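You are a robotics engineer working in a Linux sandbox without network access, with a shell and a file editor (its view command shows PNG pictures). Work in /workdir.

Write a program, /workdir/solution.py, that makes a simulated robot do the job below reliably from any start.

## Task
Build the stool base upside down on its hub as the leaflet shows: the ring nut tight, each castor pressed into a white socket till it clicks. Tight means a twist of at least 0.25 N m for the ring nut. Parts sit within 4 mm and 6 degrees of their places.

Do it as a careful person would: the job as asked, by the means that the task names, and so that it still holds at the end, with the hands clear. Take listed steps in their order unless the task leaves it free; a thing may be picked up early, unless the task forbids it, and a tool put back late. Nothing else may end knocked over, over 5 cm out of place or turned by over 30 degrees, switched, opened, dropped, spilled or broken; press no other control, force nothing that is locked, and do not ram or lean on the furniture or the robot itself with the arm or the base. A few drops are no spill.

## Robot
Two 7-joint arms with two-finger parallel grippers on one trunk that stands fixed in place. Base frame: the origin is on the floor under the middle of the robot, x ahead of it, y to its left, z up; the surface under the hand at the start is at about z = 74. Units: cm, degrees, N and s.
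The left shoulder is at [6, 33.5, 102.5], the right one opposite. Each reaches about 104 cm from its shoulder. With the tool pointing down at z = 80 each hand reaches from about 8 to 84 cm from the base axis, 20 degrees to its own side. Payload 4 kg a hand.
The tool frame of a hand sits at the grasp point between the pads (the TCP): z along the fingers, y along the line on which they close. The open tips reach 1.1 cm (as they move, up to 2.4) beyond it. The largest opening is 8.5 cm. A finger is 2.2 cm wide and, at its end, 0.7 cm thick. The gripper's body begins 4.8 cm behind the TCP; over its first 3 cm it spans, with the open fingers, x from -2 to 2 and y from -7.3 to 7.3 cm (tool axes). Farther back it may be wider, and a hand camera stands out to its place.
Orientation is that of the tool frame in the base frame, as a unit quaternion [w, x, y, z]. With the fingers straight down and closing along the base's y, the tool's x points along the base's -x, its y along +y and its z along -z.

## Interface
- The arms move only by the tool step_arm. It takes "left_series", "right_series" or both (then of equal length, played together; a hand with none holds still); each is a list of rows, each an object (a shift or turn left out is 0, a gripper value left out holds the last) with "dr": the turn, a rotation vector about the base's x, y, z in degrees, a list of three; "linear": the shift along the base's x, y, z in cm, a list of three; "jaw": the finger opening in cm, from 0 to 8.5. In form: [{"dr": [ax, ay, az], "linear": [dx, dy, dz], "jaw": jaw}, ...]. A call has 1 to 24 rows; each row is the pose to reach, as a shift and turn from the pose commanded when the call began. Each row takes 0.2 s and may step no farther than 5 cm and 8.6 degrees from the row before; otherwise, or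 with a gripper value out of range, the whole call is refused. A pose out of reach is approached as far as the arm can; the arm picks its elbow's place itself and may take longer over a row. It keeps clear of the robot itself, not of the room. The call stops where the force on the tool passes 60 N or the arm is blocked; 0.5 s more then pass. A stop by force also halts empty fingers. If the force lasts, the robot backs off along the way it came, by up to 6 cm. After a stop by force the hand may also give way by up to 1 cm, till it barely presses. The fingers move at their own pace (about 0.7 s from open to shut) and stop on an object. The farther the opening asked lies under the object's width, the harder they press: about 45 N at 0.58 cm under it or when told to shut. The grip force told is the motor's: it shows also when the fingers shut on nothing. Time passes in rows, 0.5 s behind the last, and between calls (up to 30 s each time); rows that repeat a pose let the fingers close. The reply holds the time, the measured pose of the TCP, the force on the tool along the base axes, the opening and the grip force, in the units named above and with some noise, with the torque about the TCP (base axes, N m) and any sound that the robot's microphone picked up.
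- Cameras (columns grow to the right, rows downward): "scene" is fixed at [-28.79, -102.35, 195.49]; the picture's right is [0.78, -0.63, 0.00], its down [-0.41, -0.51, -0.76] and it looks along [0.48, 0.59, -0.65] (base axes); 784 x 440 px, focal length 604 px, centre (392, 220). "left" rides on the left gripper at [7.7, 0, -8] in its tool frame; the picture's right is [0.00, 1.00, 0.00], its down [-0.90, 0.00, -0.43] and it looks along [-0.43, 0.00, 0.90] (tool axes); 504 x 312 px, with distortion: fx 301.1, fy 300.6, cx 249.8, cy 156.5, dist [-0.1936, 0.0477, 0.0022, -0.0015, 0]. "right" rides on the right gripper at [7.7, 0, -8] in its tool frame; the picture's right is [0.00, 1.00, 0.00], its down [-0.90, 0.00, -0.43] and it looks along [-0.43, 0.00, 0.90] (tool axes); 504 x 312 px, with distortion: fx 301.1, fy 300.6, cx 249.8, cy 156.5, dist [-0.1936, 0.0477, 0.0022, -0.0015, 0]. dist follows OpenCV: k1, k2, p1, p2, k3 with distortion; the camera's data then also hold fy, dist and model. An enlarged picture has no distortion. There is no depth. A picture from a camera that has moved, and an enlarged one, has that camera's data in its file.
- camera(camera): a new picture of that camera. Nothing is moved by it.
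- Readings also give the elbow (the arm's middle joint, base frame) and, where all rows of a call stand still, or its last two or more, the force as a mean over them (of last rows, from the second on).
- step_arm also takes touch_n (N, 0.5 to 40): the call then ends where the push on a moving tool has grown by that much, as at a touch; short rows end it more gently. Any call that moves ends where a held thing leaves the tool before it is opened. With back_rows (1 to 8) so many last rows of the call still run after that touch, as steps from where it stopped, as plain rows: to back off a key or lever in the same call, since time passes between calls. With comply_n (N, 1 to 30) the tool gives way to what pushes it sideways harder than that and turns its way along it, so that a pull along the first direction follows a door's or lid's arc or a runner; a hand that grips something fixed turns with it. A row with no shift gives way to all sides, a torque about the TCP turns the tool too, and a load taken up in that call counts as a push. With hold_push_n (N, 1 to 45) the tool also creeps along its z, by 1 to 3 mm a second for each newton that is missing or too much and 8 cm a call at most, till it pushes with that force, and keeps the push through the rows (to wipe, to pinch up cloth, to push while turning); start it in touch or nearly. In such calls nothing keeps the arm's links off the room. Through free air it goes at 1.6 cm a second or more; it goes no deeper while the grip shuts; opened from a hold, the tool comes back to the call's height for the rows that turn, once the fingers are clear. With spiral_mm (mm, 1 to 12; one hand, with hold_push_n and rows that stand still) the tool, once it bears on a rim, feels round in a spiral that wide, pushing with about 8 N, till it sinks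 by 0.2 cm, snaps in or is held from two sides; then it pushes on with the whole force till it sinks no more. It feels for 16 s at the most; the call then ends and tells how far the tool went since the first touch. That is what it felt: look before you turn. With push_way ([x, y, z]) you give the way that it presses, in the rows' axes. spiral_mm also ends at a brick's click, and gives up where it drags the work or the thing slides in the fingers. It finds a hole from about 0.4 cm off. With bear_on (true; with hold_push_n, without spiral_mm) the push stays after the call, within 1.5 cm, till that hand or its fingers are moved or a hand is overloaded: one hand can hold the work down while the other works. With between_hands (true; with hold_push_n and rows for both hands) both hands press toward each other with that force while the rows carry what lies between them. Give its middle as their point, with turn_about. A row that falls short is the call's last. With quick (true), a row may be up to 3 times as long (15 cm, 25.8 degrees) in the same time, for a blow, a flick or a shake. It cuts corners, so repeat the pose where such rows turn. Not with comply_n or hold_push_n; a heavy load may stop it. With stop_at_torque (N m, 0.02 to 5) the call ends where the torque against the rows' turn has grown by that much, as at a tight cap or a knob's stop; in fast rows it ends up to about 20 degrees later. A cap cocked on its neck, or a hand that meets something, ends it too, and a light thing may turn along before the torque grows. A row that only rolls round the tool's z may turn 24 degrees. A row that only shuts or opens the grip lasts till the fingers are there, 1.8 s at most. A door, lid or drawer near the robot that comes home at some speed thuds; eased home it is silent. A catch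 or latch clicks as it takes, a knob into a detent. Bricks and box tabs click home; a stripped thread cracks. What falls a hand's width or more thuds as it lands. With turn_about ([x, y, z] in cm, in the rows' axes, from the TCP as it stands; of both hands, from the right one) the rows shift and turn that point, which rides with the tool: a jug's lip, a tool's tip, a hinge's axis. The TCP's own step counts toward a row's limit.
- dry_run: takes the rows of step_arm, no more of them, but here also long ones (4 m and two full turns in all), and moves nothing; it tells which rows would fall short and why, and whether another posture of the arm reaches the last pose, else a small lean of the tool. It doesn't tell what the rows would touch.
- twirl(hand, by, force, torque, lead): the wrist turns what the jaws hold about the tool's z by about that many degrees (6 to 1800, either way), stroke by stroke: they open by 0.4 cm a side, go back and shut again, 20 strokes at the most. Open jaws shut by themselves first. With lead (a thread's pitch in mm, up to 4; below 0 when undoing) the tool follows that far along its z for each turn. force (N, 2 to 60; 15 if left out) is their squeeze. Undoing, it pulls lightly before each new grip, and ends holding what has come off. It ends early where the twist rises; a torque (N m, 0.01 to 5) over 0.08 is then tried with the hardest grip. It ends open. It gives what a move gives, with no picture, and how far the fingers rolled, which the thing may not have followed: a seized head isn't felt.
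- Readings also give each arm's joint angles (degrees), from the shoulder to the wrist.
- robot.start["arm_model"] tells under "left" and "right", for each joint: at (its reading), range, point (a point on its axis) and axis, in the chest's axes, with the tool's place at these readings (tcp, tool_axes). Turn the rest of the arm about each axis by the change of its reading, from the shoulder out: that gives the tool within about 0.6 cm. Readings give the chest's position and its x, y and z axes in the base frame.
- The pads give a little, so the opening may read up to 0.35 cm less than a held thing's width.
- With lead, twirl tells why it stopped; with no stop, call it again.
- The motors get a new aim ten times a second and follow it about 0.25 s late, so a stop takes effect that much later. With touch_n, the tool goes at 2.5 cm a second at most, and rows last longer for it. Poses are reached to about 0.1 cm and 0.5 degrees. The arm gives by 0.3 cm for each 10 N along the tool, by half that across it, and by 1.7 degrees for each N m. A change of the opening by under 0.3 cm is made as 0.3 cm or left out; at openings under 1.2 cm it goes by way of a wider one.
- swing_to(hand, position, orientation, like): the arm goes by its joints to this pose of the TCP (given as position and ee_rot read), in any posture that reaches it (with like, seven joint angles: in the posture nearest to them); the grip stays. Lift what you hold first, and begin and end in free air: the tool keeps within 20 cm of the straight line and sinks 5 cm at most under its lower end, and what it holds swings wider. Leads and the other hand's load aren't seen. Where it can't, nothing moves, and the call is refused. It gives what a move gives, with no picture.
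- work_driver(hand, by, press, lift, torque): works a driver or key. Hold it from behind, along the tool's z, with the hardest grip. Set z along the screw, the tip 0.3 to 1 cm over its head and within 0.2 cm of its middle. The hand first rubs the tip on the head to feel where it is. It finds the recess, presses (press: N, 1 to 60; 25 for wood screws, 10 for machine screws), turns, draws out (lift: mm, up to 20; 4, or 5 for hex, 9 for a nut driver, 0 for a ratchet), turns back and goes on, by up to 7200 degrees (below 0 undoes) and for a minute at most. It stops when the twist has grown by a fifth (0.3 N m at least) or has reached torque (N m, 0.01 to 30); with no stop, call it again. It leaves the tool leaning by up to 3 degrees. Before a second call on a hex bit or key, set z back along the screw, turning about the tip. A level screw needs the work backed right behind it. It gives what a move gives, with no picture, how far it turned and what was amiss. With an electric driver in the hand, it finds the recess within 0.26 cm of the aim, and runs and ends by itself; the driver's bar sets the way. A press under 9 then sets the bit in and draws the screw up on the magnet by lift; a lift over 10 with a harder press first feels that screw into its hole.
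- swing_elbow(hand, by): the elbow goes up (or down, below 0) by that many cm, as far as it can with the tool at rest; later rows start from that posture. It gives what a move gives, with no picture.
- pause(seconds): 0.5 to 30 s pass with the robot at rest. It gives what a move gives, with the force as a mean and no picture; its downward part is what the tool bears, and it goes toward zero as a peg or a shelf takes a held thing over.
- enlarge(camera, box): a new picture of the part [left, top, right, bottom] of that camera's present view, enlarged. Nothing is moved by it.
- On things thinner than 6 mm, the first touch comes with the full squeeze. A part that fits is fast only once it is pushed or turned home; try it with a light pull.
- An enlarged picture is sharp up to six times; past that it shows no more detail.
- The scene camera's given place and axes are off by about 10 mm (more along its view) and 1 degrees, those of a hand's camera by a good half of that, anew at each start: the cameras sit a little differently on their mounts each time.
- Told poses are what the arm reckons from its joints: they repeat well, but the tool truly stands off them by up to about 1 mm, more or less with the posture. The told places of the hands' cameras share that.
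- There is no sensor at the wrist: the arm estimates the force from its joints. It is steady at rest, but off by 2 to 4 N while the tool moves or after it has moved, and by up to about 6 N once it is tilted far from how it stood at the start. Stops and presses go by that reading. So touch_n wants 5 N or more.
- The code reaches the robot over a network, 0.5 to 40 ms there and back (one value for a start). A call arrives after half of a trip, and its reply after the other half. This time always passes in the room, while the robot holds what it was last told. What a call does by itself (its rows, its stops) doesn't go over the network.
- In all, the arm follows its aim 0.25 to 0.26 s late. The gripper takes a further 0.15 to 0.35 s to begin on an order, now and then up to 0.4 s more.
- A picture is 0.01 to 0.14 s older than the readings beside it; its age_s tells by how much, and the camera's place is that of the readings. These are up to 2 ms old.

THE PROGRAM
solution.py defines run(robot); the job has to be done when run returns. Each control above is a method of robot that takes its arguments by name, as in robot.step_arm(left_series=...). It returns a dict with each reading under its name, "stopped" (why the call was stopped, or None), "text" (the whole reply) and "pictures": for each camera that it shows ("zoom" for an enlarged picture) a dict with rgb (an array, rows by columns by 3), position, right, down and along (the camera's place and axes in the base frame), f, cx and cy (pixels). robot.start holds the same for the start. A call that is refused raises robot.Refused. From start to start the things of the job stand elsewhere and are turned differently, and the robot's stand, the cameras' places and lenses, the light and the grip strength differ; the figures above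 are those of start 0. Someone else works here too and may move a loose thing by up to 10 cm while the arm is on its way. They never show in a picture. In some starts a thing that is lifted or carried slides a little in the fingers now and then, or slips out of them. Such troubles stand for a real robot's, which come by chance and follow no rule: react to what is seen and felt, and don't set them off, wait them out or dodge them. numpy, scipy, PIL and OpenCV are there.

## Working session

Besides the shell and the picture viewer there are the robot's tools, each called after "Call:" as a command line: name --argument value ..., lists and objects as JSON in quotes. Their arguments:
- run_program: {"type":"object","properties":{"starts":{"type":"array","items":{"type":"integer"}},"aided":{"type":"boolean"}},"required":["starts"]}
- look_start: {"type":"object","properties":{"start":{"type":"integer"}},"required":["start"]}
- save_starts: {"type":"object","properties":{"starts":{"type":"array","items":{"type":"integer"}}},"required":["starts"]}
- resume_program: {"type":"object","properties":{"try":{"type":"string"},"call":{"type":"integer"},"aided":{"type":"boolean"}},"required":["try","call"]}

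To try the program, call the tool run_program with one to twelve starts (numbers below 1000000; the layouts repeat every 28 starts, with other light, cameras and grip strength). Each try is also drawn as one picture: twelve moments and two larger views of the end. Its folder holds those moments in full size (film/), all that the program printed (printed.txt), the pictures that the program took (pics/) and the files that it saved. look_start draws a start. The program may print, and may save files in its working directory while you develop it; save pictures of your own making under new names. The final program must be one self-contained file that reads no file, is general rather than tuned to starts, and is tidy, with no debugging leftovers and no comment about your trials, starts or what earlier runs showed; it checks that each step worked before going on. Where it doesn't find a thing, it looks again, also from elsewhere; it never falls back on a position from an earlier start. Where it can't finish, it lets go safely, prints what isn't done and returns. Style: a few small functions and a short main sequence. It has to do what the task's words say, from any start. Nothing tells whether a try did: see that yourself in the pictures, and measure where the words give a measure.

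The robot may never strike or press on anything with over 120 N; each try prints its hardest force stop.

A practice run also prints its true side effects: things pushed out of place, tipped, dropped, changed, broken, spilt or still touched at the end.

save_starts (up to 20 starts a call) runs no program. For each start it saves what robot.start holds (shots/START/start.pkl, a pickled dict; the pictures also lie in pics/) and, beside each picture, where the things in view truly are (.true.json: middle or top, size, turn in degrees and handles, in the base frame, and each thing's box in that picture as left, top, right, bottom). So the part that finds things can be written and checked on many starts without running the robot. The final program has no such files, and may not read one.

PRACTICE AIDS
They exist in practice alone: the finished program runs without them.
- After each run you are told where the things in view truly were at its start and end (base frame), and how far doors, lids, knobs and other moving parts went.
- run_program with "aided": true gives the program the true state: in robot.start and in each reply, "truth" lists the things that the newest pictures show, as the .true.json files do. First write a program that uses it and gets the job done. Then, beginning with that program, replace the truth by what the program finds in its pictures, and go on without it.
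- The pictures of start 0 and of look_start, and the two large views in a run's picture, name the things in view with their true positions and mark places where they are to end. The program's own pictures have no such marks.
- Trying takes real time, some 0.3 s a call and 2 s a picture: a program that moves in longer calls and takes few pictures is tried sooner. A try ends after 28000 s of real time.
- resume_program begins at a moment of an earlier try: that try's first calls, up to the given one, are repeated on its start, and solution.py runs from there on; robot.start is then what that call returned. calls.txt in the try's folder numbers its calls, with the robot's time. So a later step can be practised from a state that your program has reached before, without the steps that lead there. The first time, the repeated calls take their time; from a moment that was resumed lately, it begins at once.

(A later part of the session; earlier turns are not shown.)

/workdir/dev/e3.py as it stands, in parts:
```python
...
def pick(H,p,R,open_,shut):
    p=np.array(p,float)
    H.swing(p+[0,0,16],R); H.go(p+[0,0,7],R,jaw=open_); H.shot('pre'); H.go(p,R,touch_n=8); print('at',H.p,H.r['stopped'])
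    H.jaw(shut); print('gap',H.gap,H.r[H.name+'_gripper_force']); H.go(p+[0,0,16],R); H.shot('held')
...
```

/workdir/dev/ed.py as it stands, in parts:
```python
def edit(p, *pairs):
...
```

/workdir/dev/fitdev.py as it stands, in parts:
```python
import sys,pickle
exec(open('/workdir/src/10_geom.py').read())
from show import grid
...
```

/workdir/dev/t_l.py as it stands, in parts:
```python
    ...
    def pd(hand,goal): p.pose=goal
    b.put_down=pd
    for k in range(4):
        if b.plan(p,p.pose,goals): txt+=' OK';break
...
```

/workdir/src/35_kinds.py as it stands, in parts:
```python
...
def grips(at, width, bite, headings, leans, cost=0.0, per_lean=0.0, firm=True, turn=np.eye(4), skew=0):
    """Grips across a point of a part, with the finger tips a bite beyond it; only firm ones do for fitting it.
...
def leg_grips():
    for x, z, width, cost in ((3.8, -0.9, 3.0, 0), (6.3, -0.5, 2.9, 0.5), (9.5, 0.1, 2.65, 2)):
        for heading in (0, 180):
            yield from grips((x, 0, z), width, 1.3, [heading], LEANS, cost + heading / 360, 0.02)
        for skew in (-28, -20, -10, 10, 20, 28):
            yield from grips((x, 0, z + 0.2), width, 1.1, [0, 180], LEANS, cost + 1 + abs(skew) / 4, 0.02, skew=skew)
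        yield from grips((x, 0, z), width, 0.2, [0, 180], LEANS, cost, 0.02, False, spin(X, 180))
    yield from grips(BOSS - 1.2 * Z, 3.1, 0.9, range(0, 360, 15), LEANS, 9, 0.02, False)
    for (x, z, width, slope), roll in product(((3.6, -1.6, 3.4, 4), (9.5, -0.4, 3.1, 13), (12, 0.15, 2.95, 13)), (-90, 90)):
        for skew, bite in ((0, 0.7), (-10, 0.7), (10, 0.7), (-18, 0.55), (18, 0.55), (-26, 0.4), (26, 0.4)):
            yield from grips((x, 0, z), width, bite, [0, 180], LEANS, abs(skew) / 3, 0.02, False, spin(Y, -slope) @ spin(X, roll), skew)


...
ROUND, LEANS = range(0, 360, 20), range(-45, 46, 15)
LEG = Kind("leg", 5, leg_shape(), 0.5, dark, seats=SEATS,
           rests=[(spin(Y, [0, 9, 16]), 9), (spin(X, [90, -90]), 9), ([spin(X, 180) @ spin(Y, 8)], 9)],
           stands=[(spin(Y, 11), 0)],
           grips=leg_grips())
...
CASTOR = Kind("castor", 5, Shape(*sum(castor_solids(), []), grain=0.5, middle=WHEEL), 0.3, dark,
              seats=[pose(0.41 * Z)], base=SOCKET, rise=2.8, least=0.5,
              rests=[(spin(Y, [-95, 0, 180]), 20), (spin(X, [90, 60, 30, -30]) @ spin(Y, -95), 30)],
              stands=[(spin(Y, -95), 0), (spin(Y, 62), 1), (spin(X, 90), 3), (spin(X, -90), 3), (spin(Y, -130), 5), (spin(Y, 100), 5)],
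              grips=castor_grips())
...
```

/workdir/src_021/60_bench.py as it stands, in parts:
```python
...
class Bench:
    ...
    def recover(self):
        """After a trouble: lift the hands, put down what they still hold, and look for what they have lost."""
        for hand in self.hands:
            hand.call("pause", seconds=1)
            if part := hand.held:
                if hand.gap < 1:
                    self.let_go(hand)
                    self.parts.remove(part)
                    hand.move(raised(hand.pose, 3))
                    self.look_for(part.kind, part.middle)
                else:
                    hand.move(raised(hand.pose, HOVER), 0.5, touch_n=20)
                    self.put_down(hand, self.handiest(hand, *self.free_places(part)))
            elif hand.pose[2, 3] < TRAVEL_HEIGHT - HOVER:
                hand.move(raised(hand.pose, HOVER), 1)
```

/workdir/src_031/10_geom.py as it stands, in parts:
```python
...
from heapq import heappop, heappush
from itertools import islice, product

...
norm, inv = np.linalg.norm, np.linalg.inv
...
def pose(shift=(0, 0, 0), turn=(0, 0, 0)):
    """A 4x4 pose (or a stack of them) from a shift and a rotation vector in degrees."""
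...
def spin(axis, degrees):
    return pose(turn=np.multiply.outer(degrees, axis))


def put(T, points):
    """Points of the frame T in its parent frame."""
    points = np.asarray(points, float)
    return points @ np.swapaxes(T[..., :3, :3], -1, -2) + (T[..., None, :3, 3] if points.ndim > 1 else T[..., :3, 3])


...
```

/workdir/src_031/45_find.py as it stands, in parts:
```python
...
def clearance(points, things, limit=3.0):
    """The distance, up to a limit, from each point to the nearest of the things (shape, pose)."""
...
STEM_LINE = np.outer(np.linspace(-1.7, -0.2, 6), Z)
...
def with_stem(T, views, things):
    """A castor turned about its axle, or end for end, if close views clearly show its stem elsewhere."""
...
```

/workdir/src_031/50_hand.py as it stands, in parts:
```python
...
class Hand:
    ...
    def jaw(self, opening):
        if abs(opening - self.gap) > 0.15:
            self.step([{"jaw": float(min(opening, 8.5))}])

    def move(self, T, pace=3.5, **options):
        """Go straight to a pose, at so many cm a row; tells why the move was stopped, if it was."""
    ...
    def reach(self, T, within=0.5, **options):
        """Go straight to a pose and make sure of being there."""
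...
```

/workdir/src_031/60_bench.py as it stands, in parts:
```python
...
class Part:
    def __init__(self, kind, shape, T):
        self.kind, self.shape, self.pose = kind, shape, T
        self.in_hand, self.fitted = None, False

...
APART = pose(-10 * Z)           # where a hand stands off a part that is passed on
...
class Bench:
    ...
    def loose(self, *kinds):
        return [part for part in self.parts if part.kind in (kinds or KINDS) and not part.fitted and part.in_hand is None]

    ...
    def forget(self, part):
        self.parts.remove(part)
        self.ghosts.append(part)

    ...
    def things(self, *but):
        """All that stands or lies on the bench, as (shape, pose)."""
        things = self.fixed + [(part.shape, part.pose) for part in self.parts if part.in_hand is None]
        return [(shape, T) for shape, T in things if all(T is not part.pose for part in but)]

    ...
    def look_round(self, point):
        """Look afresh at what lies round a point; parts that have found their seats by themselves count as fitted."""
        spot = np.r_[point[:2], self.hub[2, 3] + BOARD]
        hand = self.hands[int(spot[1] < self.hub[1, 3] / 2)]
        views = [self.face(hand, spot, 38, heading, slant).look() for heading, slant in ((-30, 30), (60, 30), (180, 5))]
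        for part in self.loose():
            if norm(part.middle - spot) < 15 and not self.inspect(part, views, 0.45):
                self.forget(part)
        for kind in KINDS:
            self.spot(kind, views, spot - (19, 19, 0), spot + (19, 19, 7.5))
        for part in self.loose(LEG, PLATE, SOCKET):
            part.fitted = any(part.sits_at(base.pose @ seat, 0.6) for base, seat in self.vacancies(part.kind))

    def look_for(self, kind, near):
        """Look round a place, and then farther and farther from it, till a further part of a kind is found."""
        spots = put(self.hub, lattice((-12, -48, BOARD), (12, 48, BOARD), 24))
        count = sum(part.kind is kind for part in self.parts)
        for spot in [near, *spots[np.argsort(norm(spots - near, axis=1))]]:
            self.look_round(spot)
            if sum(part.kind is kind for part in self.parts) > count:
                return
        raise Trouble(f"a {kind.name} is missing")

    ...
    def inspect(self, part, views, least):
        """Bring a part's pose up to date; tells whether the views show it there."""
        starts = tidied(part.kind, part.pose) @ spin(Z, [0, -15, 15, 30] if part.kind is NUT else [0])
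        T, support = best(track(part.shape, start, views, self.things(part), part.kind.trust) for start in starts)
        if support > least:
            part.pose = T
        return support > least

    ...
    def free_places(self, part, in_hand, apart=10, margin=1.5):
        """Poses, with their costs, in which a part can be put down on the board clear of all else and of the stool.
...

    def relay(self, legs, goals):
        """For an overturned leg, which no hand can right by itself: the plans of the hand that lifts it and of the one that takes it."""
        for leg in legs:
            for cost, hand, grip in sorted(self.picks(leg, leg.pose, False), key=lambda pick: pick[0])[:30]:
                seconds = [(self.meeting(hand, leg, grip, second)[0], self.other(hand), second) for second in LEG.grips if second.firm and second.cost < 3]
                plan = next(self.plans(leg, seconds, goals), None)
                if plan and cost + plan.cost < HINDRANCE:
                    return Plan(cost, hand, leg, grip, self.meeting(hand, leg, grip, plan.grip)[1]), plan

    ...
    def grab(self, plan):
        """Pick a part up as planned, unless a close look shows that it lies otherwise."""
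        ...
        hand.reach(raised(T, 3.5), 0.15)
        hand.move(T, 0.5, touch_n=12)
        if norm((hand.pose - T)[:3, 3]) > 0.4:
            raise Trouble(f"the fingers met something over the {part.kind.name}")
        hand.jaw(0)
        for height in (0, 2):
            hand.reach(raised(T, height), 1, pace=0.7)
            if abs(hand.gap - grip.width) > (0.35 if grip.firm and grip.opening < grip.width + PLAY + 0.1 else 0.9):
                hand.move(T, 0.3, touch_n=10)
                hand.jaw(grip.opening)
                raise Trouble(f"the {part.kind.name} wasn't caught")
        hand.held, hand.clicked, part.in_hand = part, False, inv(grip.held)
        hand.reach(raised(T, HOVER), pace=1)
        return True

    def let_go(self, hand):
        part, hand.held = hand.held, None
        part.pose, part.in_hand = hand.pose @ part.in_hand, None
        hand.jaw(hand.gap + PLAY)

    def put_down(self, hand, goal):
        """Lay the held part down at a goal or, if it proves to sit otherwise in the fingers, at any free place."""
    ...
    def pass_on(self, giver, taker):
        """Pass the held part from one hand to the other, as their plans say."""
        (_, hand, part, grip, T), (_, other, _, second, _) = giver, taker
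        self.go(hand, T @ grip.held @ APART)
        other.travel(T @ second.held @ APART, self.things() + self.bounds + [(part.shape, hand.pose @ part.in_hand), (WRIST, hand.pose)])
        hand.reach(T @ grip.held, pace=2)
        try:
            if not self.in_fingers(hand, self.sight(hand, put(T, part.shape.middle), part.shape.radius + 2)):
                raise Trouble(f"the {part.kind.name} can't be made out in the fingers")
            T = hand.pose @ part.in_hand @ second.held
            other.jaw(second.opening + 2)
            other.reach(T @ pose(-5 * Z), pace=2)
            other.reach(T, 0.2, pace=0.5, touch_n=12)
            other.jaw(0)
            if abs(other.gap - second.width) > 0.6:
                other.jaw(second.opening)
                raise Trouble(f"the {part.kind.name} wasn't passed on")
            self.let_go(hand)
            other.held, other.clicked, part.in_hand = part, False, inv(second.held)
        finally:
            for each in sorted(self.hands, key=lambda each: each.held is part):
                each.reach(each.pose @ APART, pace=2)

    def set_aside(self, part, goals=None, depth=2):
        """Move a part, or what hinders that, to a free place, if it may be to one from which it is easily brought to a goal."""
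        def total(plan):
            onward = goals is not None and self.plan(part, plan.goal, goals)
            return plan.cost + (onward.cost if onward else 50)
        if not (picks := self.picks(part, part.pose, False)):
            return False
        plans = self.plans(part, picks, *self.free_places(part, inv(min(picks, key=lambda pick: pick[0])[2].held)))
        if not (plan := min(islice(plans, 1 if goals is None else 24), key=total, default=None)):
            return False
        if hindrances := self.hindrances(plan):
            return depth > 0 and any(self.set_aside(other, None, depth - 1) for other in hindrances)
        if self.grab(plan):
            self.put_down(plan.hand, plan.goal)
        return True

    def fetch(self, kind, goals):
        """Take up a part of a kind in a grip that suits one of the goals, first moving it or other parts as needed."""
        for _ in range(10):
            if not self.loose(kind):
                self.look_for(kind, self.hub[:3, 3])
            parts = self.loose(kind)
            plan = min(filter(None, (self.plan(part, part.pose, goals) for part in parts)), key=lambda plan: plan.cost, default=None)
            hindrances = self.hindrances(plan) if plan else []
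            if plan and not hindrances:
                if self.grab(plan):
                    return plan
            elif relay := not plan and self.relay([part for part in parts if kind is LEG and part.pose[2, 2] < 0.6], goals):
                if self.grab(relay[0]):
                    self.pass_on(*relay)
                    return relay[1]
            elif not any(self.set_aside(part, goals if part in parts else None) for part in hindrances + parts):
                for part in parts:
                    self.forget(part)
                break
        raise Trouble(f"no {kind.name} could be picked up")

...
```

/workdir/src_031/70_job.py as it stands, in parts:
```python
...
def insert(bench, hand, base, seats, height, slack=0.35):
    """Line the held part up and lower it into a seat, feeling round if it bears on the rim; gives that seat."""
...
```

```bash
cd /workdir; python3 - <<'E'
import sys; sys.path.insert(0,'dev')
from ed import edit
edit('src/10_geom.py', ('import islice, product','import chain, islice, product'))
edit('src/35_kinds.py', ('''        yield from grips((x, 0, z), width, 0.2, [0, 180], LEANS, cost, 0.02, False, spin(X, 180))
''','''        for skew, bite in ((0, 0.2), (-12, 0), (12, 0), (-22, -0.3), (22, -0.3)):
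            yield from grips((x, 0, z), width, bite, [0, 180], LEANS, cost + abs(skew) / 3, 0.02, False, spin(X, 180), skew)
'''))
edit('src/60_bench.py',
('self.in_hand, self.fitted = None, False','self.in_hand, self.handled, self.fitted = None, False, False'),
('''        for part in self.loose():
            if norm(part.middle - spot) < 15 and not self.inspect(part, views, 0.45):
                self.forget(part)
''','''        for part in [part for part in self.loose() if norm(part.middle - spot) < 15]:
            if not self.inspect(part, views, 0.45):
                self.forget(part)
            elif part.kind is CASTOR:
                part.pose = with_stem(part.pose, views, self.things(part))
'''),
('''    def look_for(self, kind, near):
        """Look round a place, and then farther and farther from it, till a further part of a kind is found."""
''','''    def uncover(self, kind):
        """Move aside the castors that may hide a part of a kind, first those whose stems are propped up; yields where they lay."""
        covers = [part for part in self.loose(CASTOR) if not part.handled and kind.shape.radius < part.shape.radius]
        for part in sorted(covers, key=lambda part: -clearance(put(part.pose, STEM_LINE), self.things(part)).min()):
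            place = part.middle
            for _ in range(3):
                if part in self.loose() and not part.handled:
                    self.set_aside(part)
            yield place

    def look_for(self, kind, near):
        """Look round a place, farther and farther from it, and at last under other parts, till a further part of a kind is found."""
'''),
('for spot in [near, *spots[np.argsort(norm(spots - near, axis=1))]]:','for spot in chain([near], spots[np.argsort(norm(spots - near, axis=1))], self.uncover(kind)):'),
('''    def relay(self, legs, goals):
        """For an overturned leg, which no hand can right by itself: the plans of the hand that lifts it and of the one that takes it."""
        for leg in legs:
''','''    def relay(self, parts, goals):
        """For an overturned leg, which no hand can right by itself: the plans of the hand that lifts it and of the one that takes it."""
        for leg in [part for part in parts if part.kind is LEG and part.pose[2, 2] < 0.6]:
'''),
('''                hand.move(T, 0.3, touch_n=10)
                hand.jaw(grip.opening)
''','''                if hand.gap < 1:
                    self.forget(part)
                hand.move(T, 0.3, touch_n=10)
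                hand.jaw(grip.opening)
'''),
('part.pose, part.in_hand = hand.pose @ part.in_hand, None','part.pose, part.in_hand, part.handled = hand.pose @ part.in_hand, None, True'),
('''        plans = self.plans(part, picks, *self.free_places(part, inv(min(picks, key=lambda pick: pick[0])[2].held)))
        if not (plan := min(islice(plans, 1 if goals is None else 24), key=total, default=None)):
            return False
''','''        places, costs = self.free_places(part, inv(min(picks, key=lambda pick: pick[0])[2].held))
        if relay := self.relay([part], places[costs == 0]):
            if self.pass_on(*relay):
                self.put_down(relay[1].hand, relay[1].goal)
            return True
        plans = islice(self.plans(part, picks, places, costs), 1 if goals is None else 24)
        if not (plan := min(plans, key=total, default=None)):
            return False
'''),
('''        """Pass the held part from one hand to the other, as their plans say."""
        (_, hand, part, grip, T), (_, other, _, second, _) = giver, taker
''','''        """Pick a part up and pass it from one hand to the other as their plans say, unless it proves to lie otherwise."""
        (_, hand, part, grip, T), (_, other, _, second, _) = giver, taker
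        if not self.grab(giver):
            return False
'''),
('''                each.reach(each.pose @ APART, pace=2)
''','''                each.reach(each.pose @ APART, pace=2)
        return True
'''),
('''            parts = self.loose(kind)
            plan = min(''','''            parts = self.loose(kind)
            if relay := self.relay(parts, goals):
                if self.pass_on(*relay):
                    return relay[1]
                continue
            plan = min('''),
('''            elif relay := not plan and self.relay([part for part in parts if kind is LEG and part.pose[2, 2] < 0.6], goals):
                if self.grab(relay[0]):
                    self.pass_on(*relay)
                    return relay[1]
''',''),
)
edit('dev/t_l.py',("    b.put_down=pd\n","    b.put_down=pd;b.pass_on=lambda *a:True\n"))
E
cd dev; (timeout 550 python3 t_l.py 1 120 6 18 > /tmp/l1.txt 2>&1 &  timeout 550 python3 t_l.py 2 120 -22 6 > /tmp/l2.txt 2>&1; wait); for f in /tmp/l1.txt /tmp/l2.txt; do wc -l $f; for j in 0 1 2 3; do echo -n "$j: $(grep -c "^$j.*OK" $f)/$(grep -c "^$j" $f)  "; done; echo; grep -v OK $f | sort; grep -- "->" $f | grep OK | sort | head -30; done
```

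```text
120 /tmp/l1.txt
0: 31/31  1: 26/26  2: 31/32  3: 31/31  
2 [17. -9.] [85. -7.] yaw 99 seat 1  STUCK picks 0 1s
0 [ 11. -23.] [ 79. -11.] yaw 270 seat 2  ->10 OK 12s
0 [ 9. -7.] [77. -5.] yaw 104 seat 0  ->10 OK 13s
0 [12. 32.] [80. 34.] yaw 156 seat 4  ->10 OK 10s
1 [ 9. 23.] [77. 35.] yaw 174 seat 2  ->10 OK 5s
1 [11. 37.] [79. 49.] yaw 26 seat 4  ->10 OK 3s
1 [13. 27.] [81. 39.] yaw 330 seat 4  ->10 OK 4s
2 [11. 21.] [78. 33.] yaw 119 seat 2  ->10 OK 5s
2 [11. 22.] [78. 34.] yaw 111 seat 2  ->10 OK 6s
2 [14. 12.] [82. 24.] yaw 167 seat 4  ->10 OK 5s
2 [15. 16.] [83. 17.] yaw 310 seat 3  ->10 OK 7s
2 [15. 23.] [83. 35.] yaw 260 seat 4  ->10 OK 4s
2 [15. 30.] [83. 42.] yaw 104 seat 4  ->10 OK 5s
2 [17. 36.] [84. 48.] yaw 43 seat 2  ->10 OK 3s
3 [ 15. -12.] [ 82. -10.] yaw 295 seat 3  ->10 OK 5s
3 [ 17. -25.] [ 85. -23.] yaw 259 seat 0  ->10 OK 3s
3 [ 7. 24.] [74. 36.] yaw 21 seat 3  ->10 OK 5s
3 [ 7. 30.] [74. 32.] yaw 325 seat 3  ->10 OK 16s
3 [ 7. 30.] [74. 32.] yaw 59 seat 0  ->10 OK 26s
3 [ 8. 30.] [76. 32.] yaw 37 seat 2  ->10 OK 16s
3 [ 9. 36.] [76. 38.] yaw 353 seat 3  ->10 OK 34s
3 [11. 28.] [78. 40.] yaw 218 seat 4  ->10 OK 2s
3 [12. 37.] [80. 49.] yaw 43 seat 1  ->10 OK 5s
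3 [13. 21.] [80. 23.] yaw 310 seat 2  ->10 OK 6s
3 [14.  1.] [81.  3.] yaw 110 seat 0  ->10 OK 2s
3 [15. 11.] [83. 13.] yaw 284 seat 3  ->10 OK 3s
3 [15. 39.] [83. 51.] yaw 291 seat 1  ->10 OK 23s
3 [16. 15.] [84. 17.] yaw 302 seat 3  ->10 OK 5s
3 [17. 19.] [84. 21.] yaw 88 seat 0  ->10 OK 10s
3 [17. 38.] [84. 50.] yaw 212 seat 2  ->10 OK 2s
120 /tmp/l2.txt
0: 37/37  1: 27/27  2: 23/23  3: 33/33  
3 [ -0. -21.] [ 67. -19.] yaw 164 seat 0  ->10 OK 14s
3 [ -1. -21.] [ 66. -19.] yaw 116 seat 0  ->10 OK 13s
3 [ -5. -21.] [ 62. -19.] yaw 254 seat 3  ->10 OK 13s
3 [ -8. -18.] [ 60. -16.] yaw 225 seat 0  ->10 OK 11s
3 [ -8. -21.] [60. -9.] yaw 350 seat 3  ->10 OK 27s
3 [-12.   4.] [55.  6.] yaw 29 seat 2  ->10 OK 23s
3 [-17.  22.] [50. 24.] yaw 190 seat 0  ->10 OK 12s
3 [-17.  25.] [50. 37.] yaw 297 seat 0  ->10 OK 12s
3 [-17.  30.] [51. 42.] yaw 107 seat 1  ->10 OK 12s
3 [-18.   3.] [50.  5.] yaw 290 seat 0  ->10 OK 40s
3 [-19. -22.] [ 48. -20.] yaw 283 seat 0  ->10 OK 15s
3 [-2. 33.] [66. 35.] yaw 344 seat 1  ->10 OK 27s
3 [-20.   5.] [47.  7.] yaw 268 seat 2  ->165 OK relay right 2.1 8.1 47s
3 [-7. 27.] [61. 29.] yaw 262 seat 2  ->10 OK 13s
```

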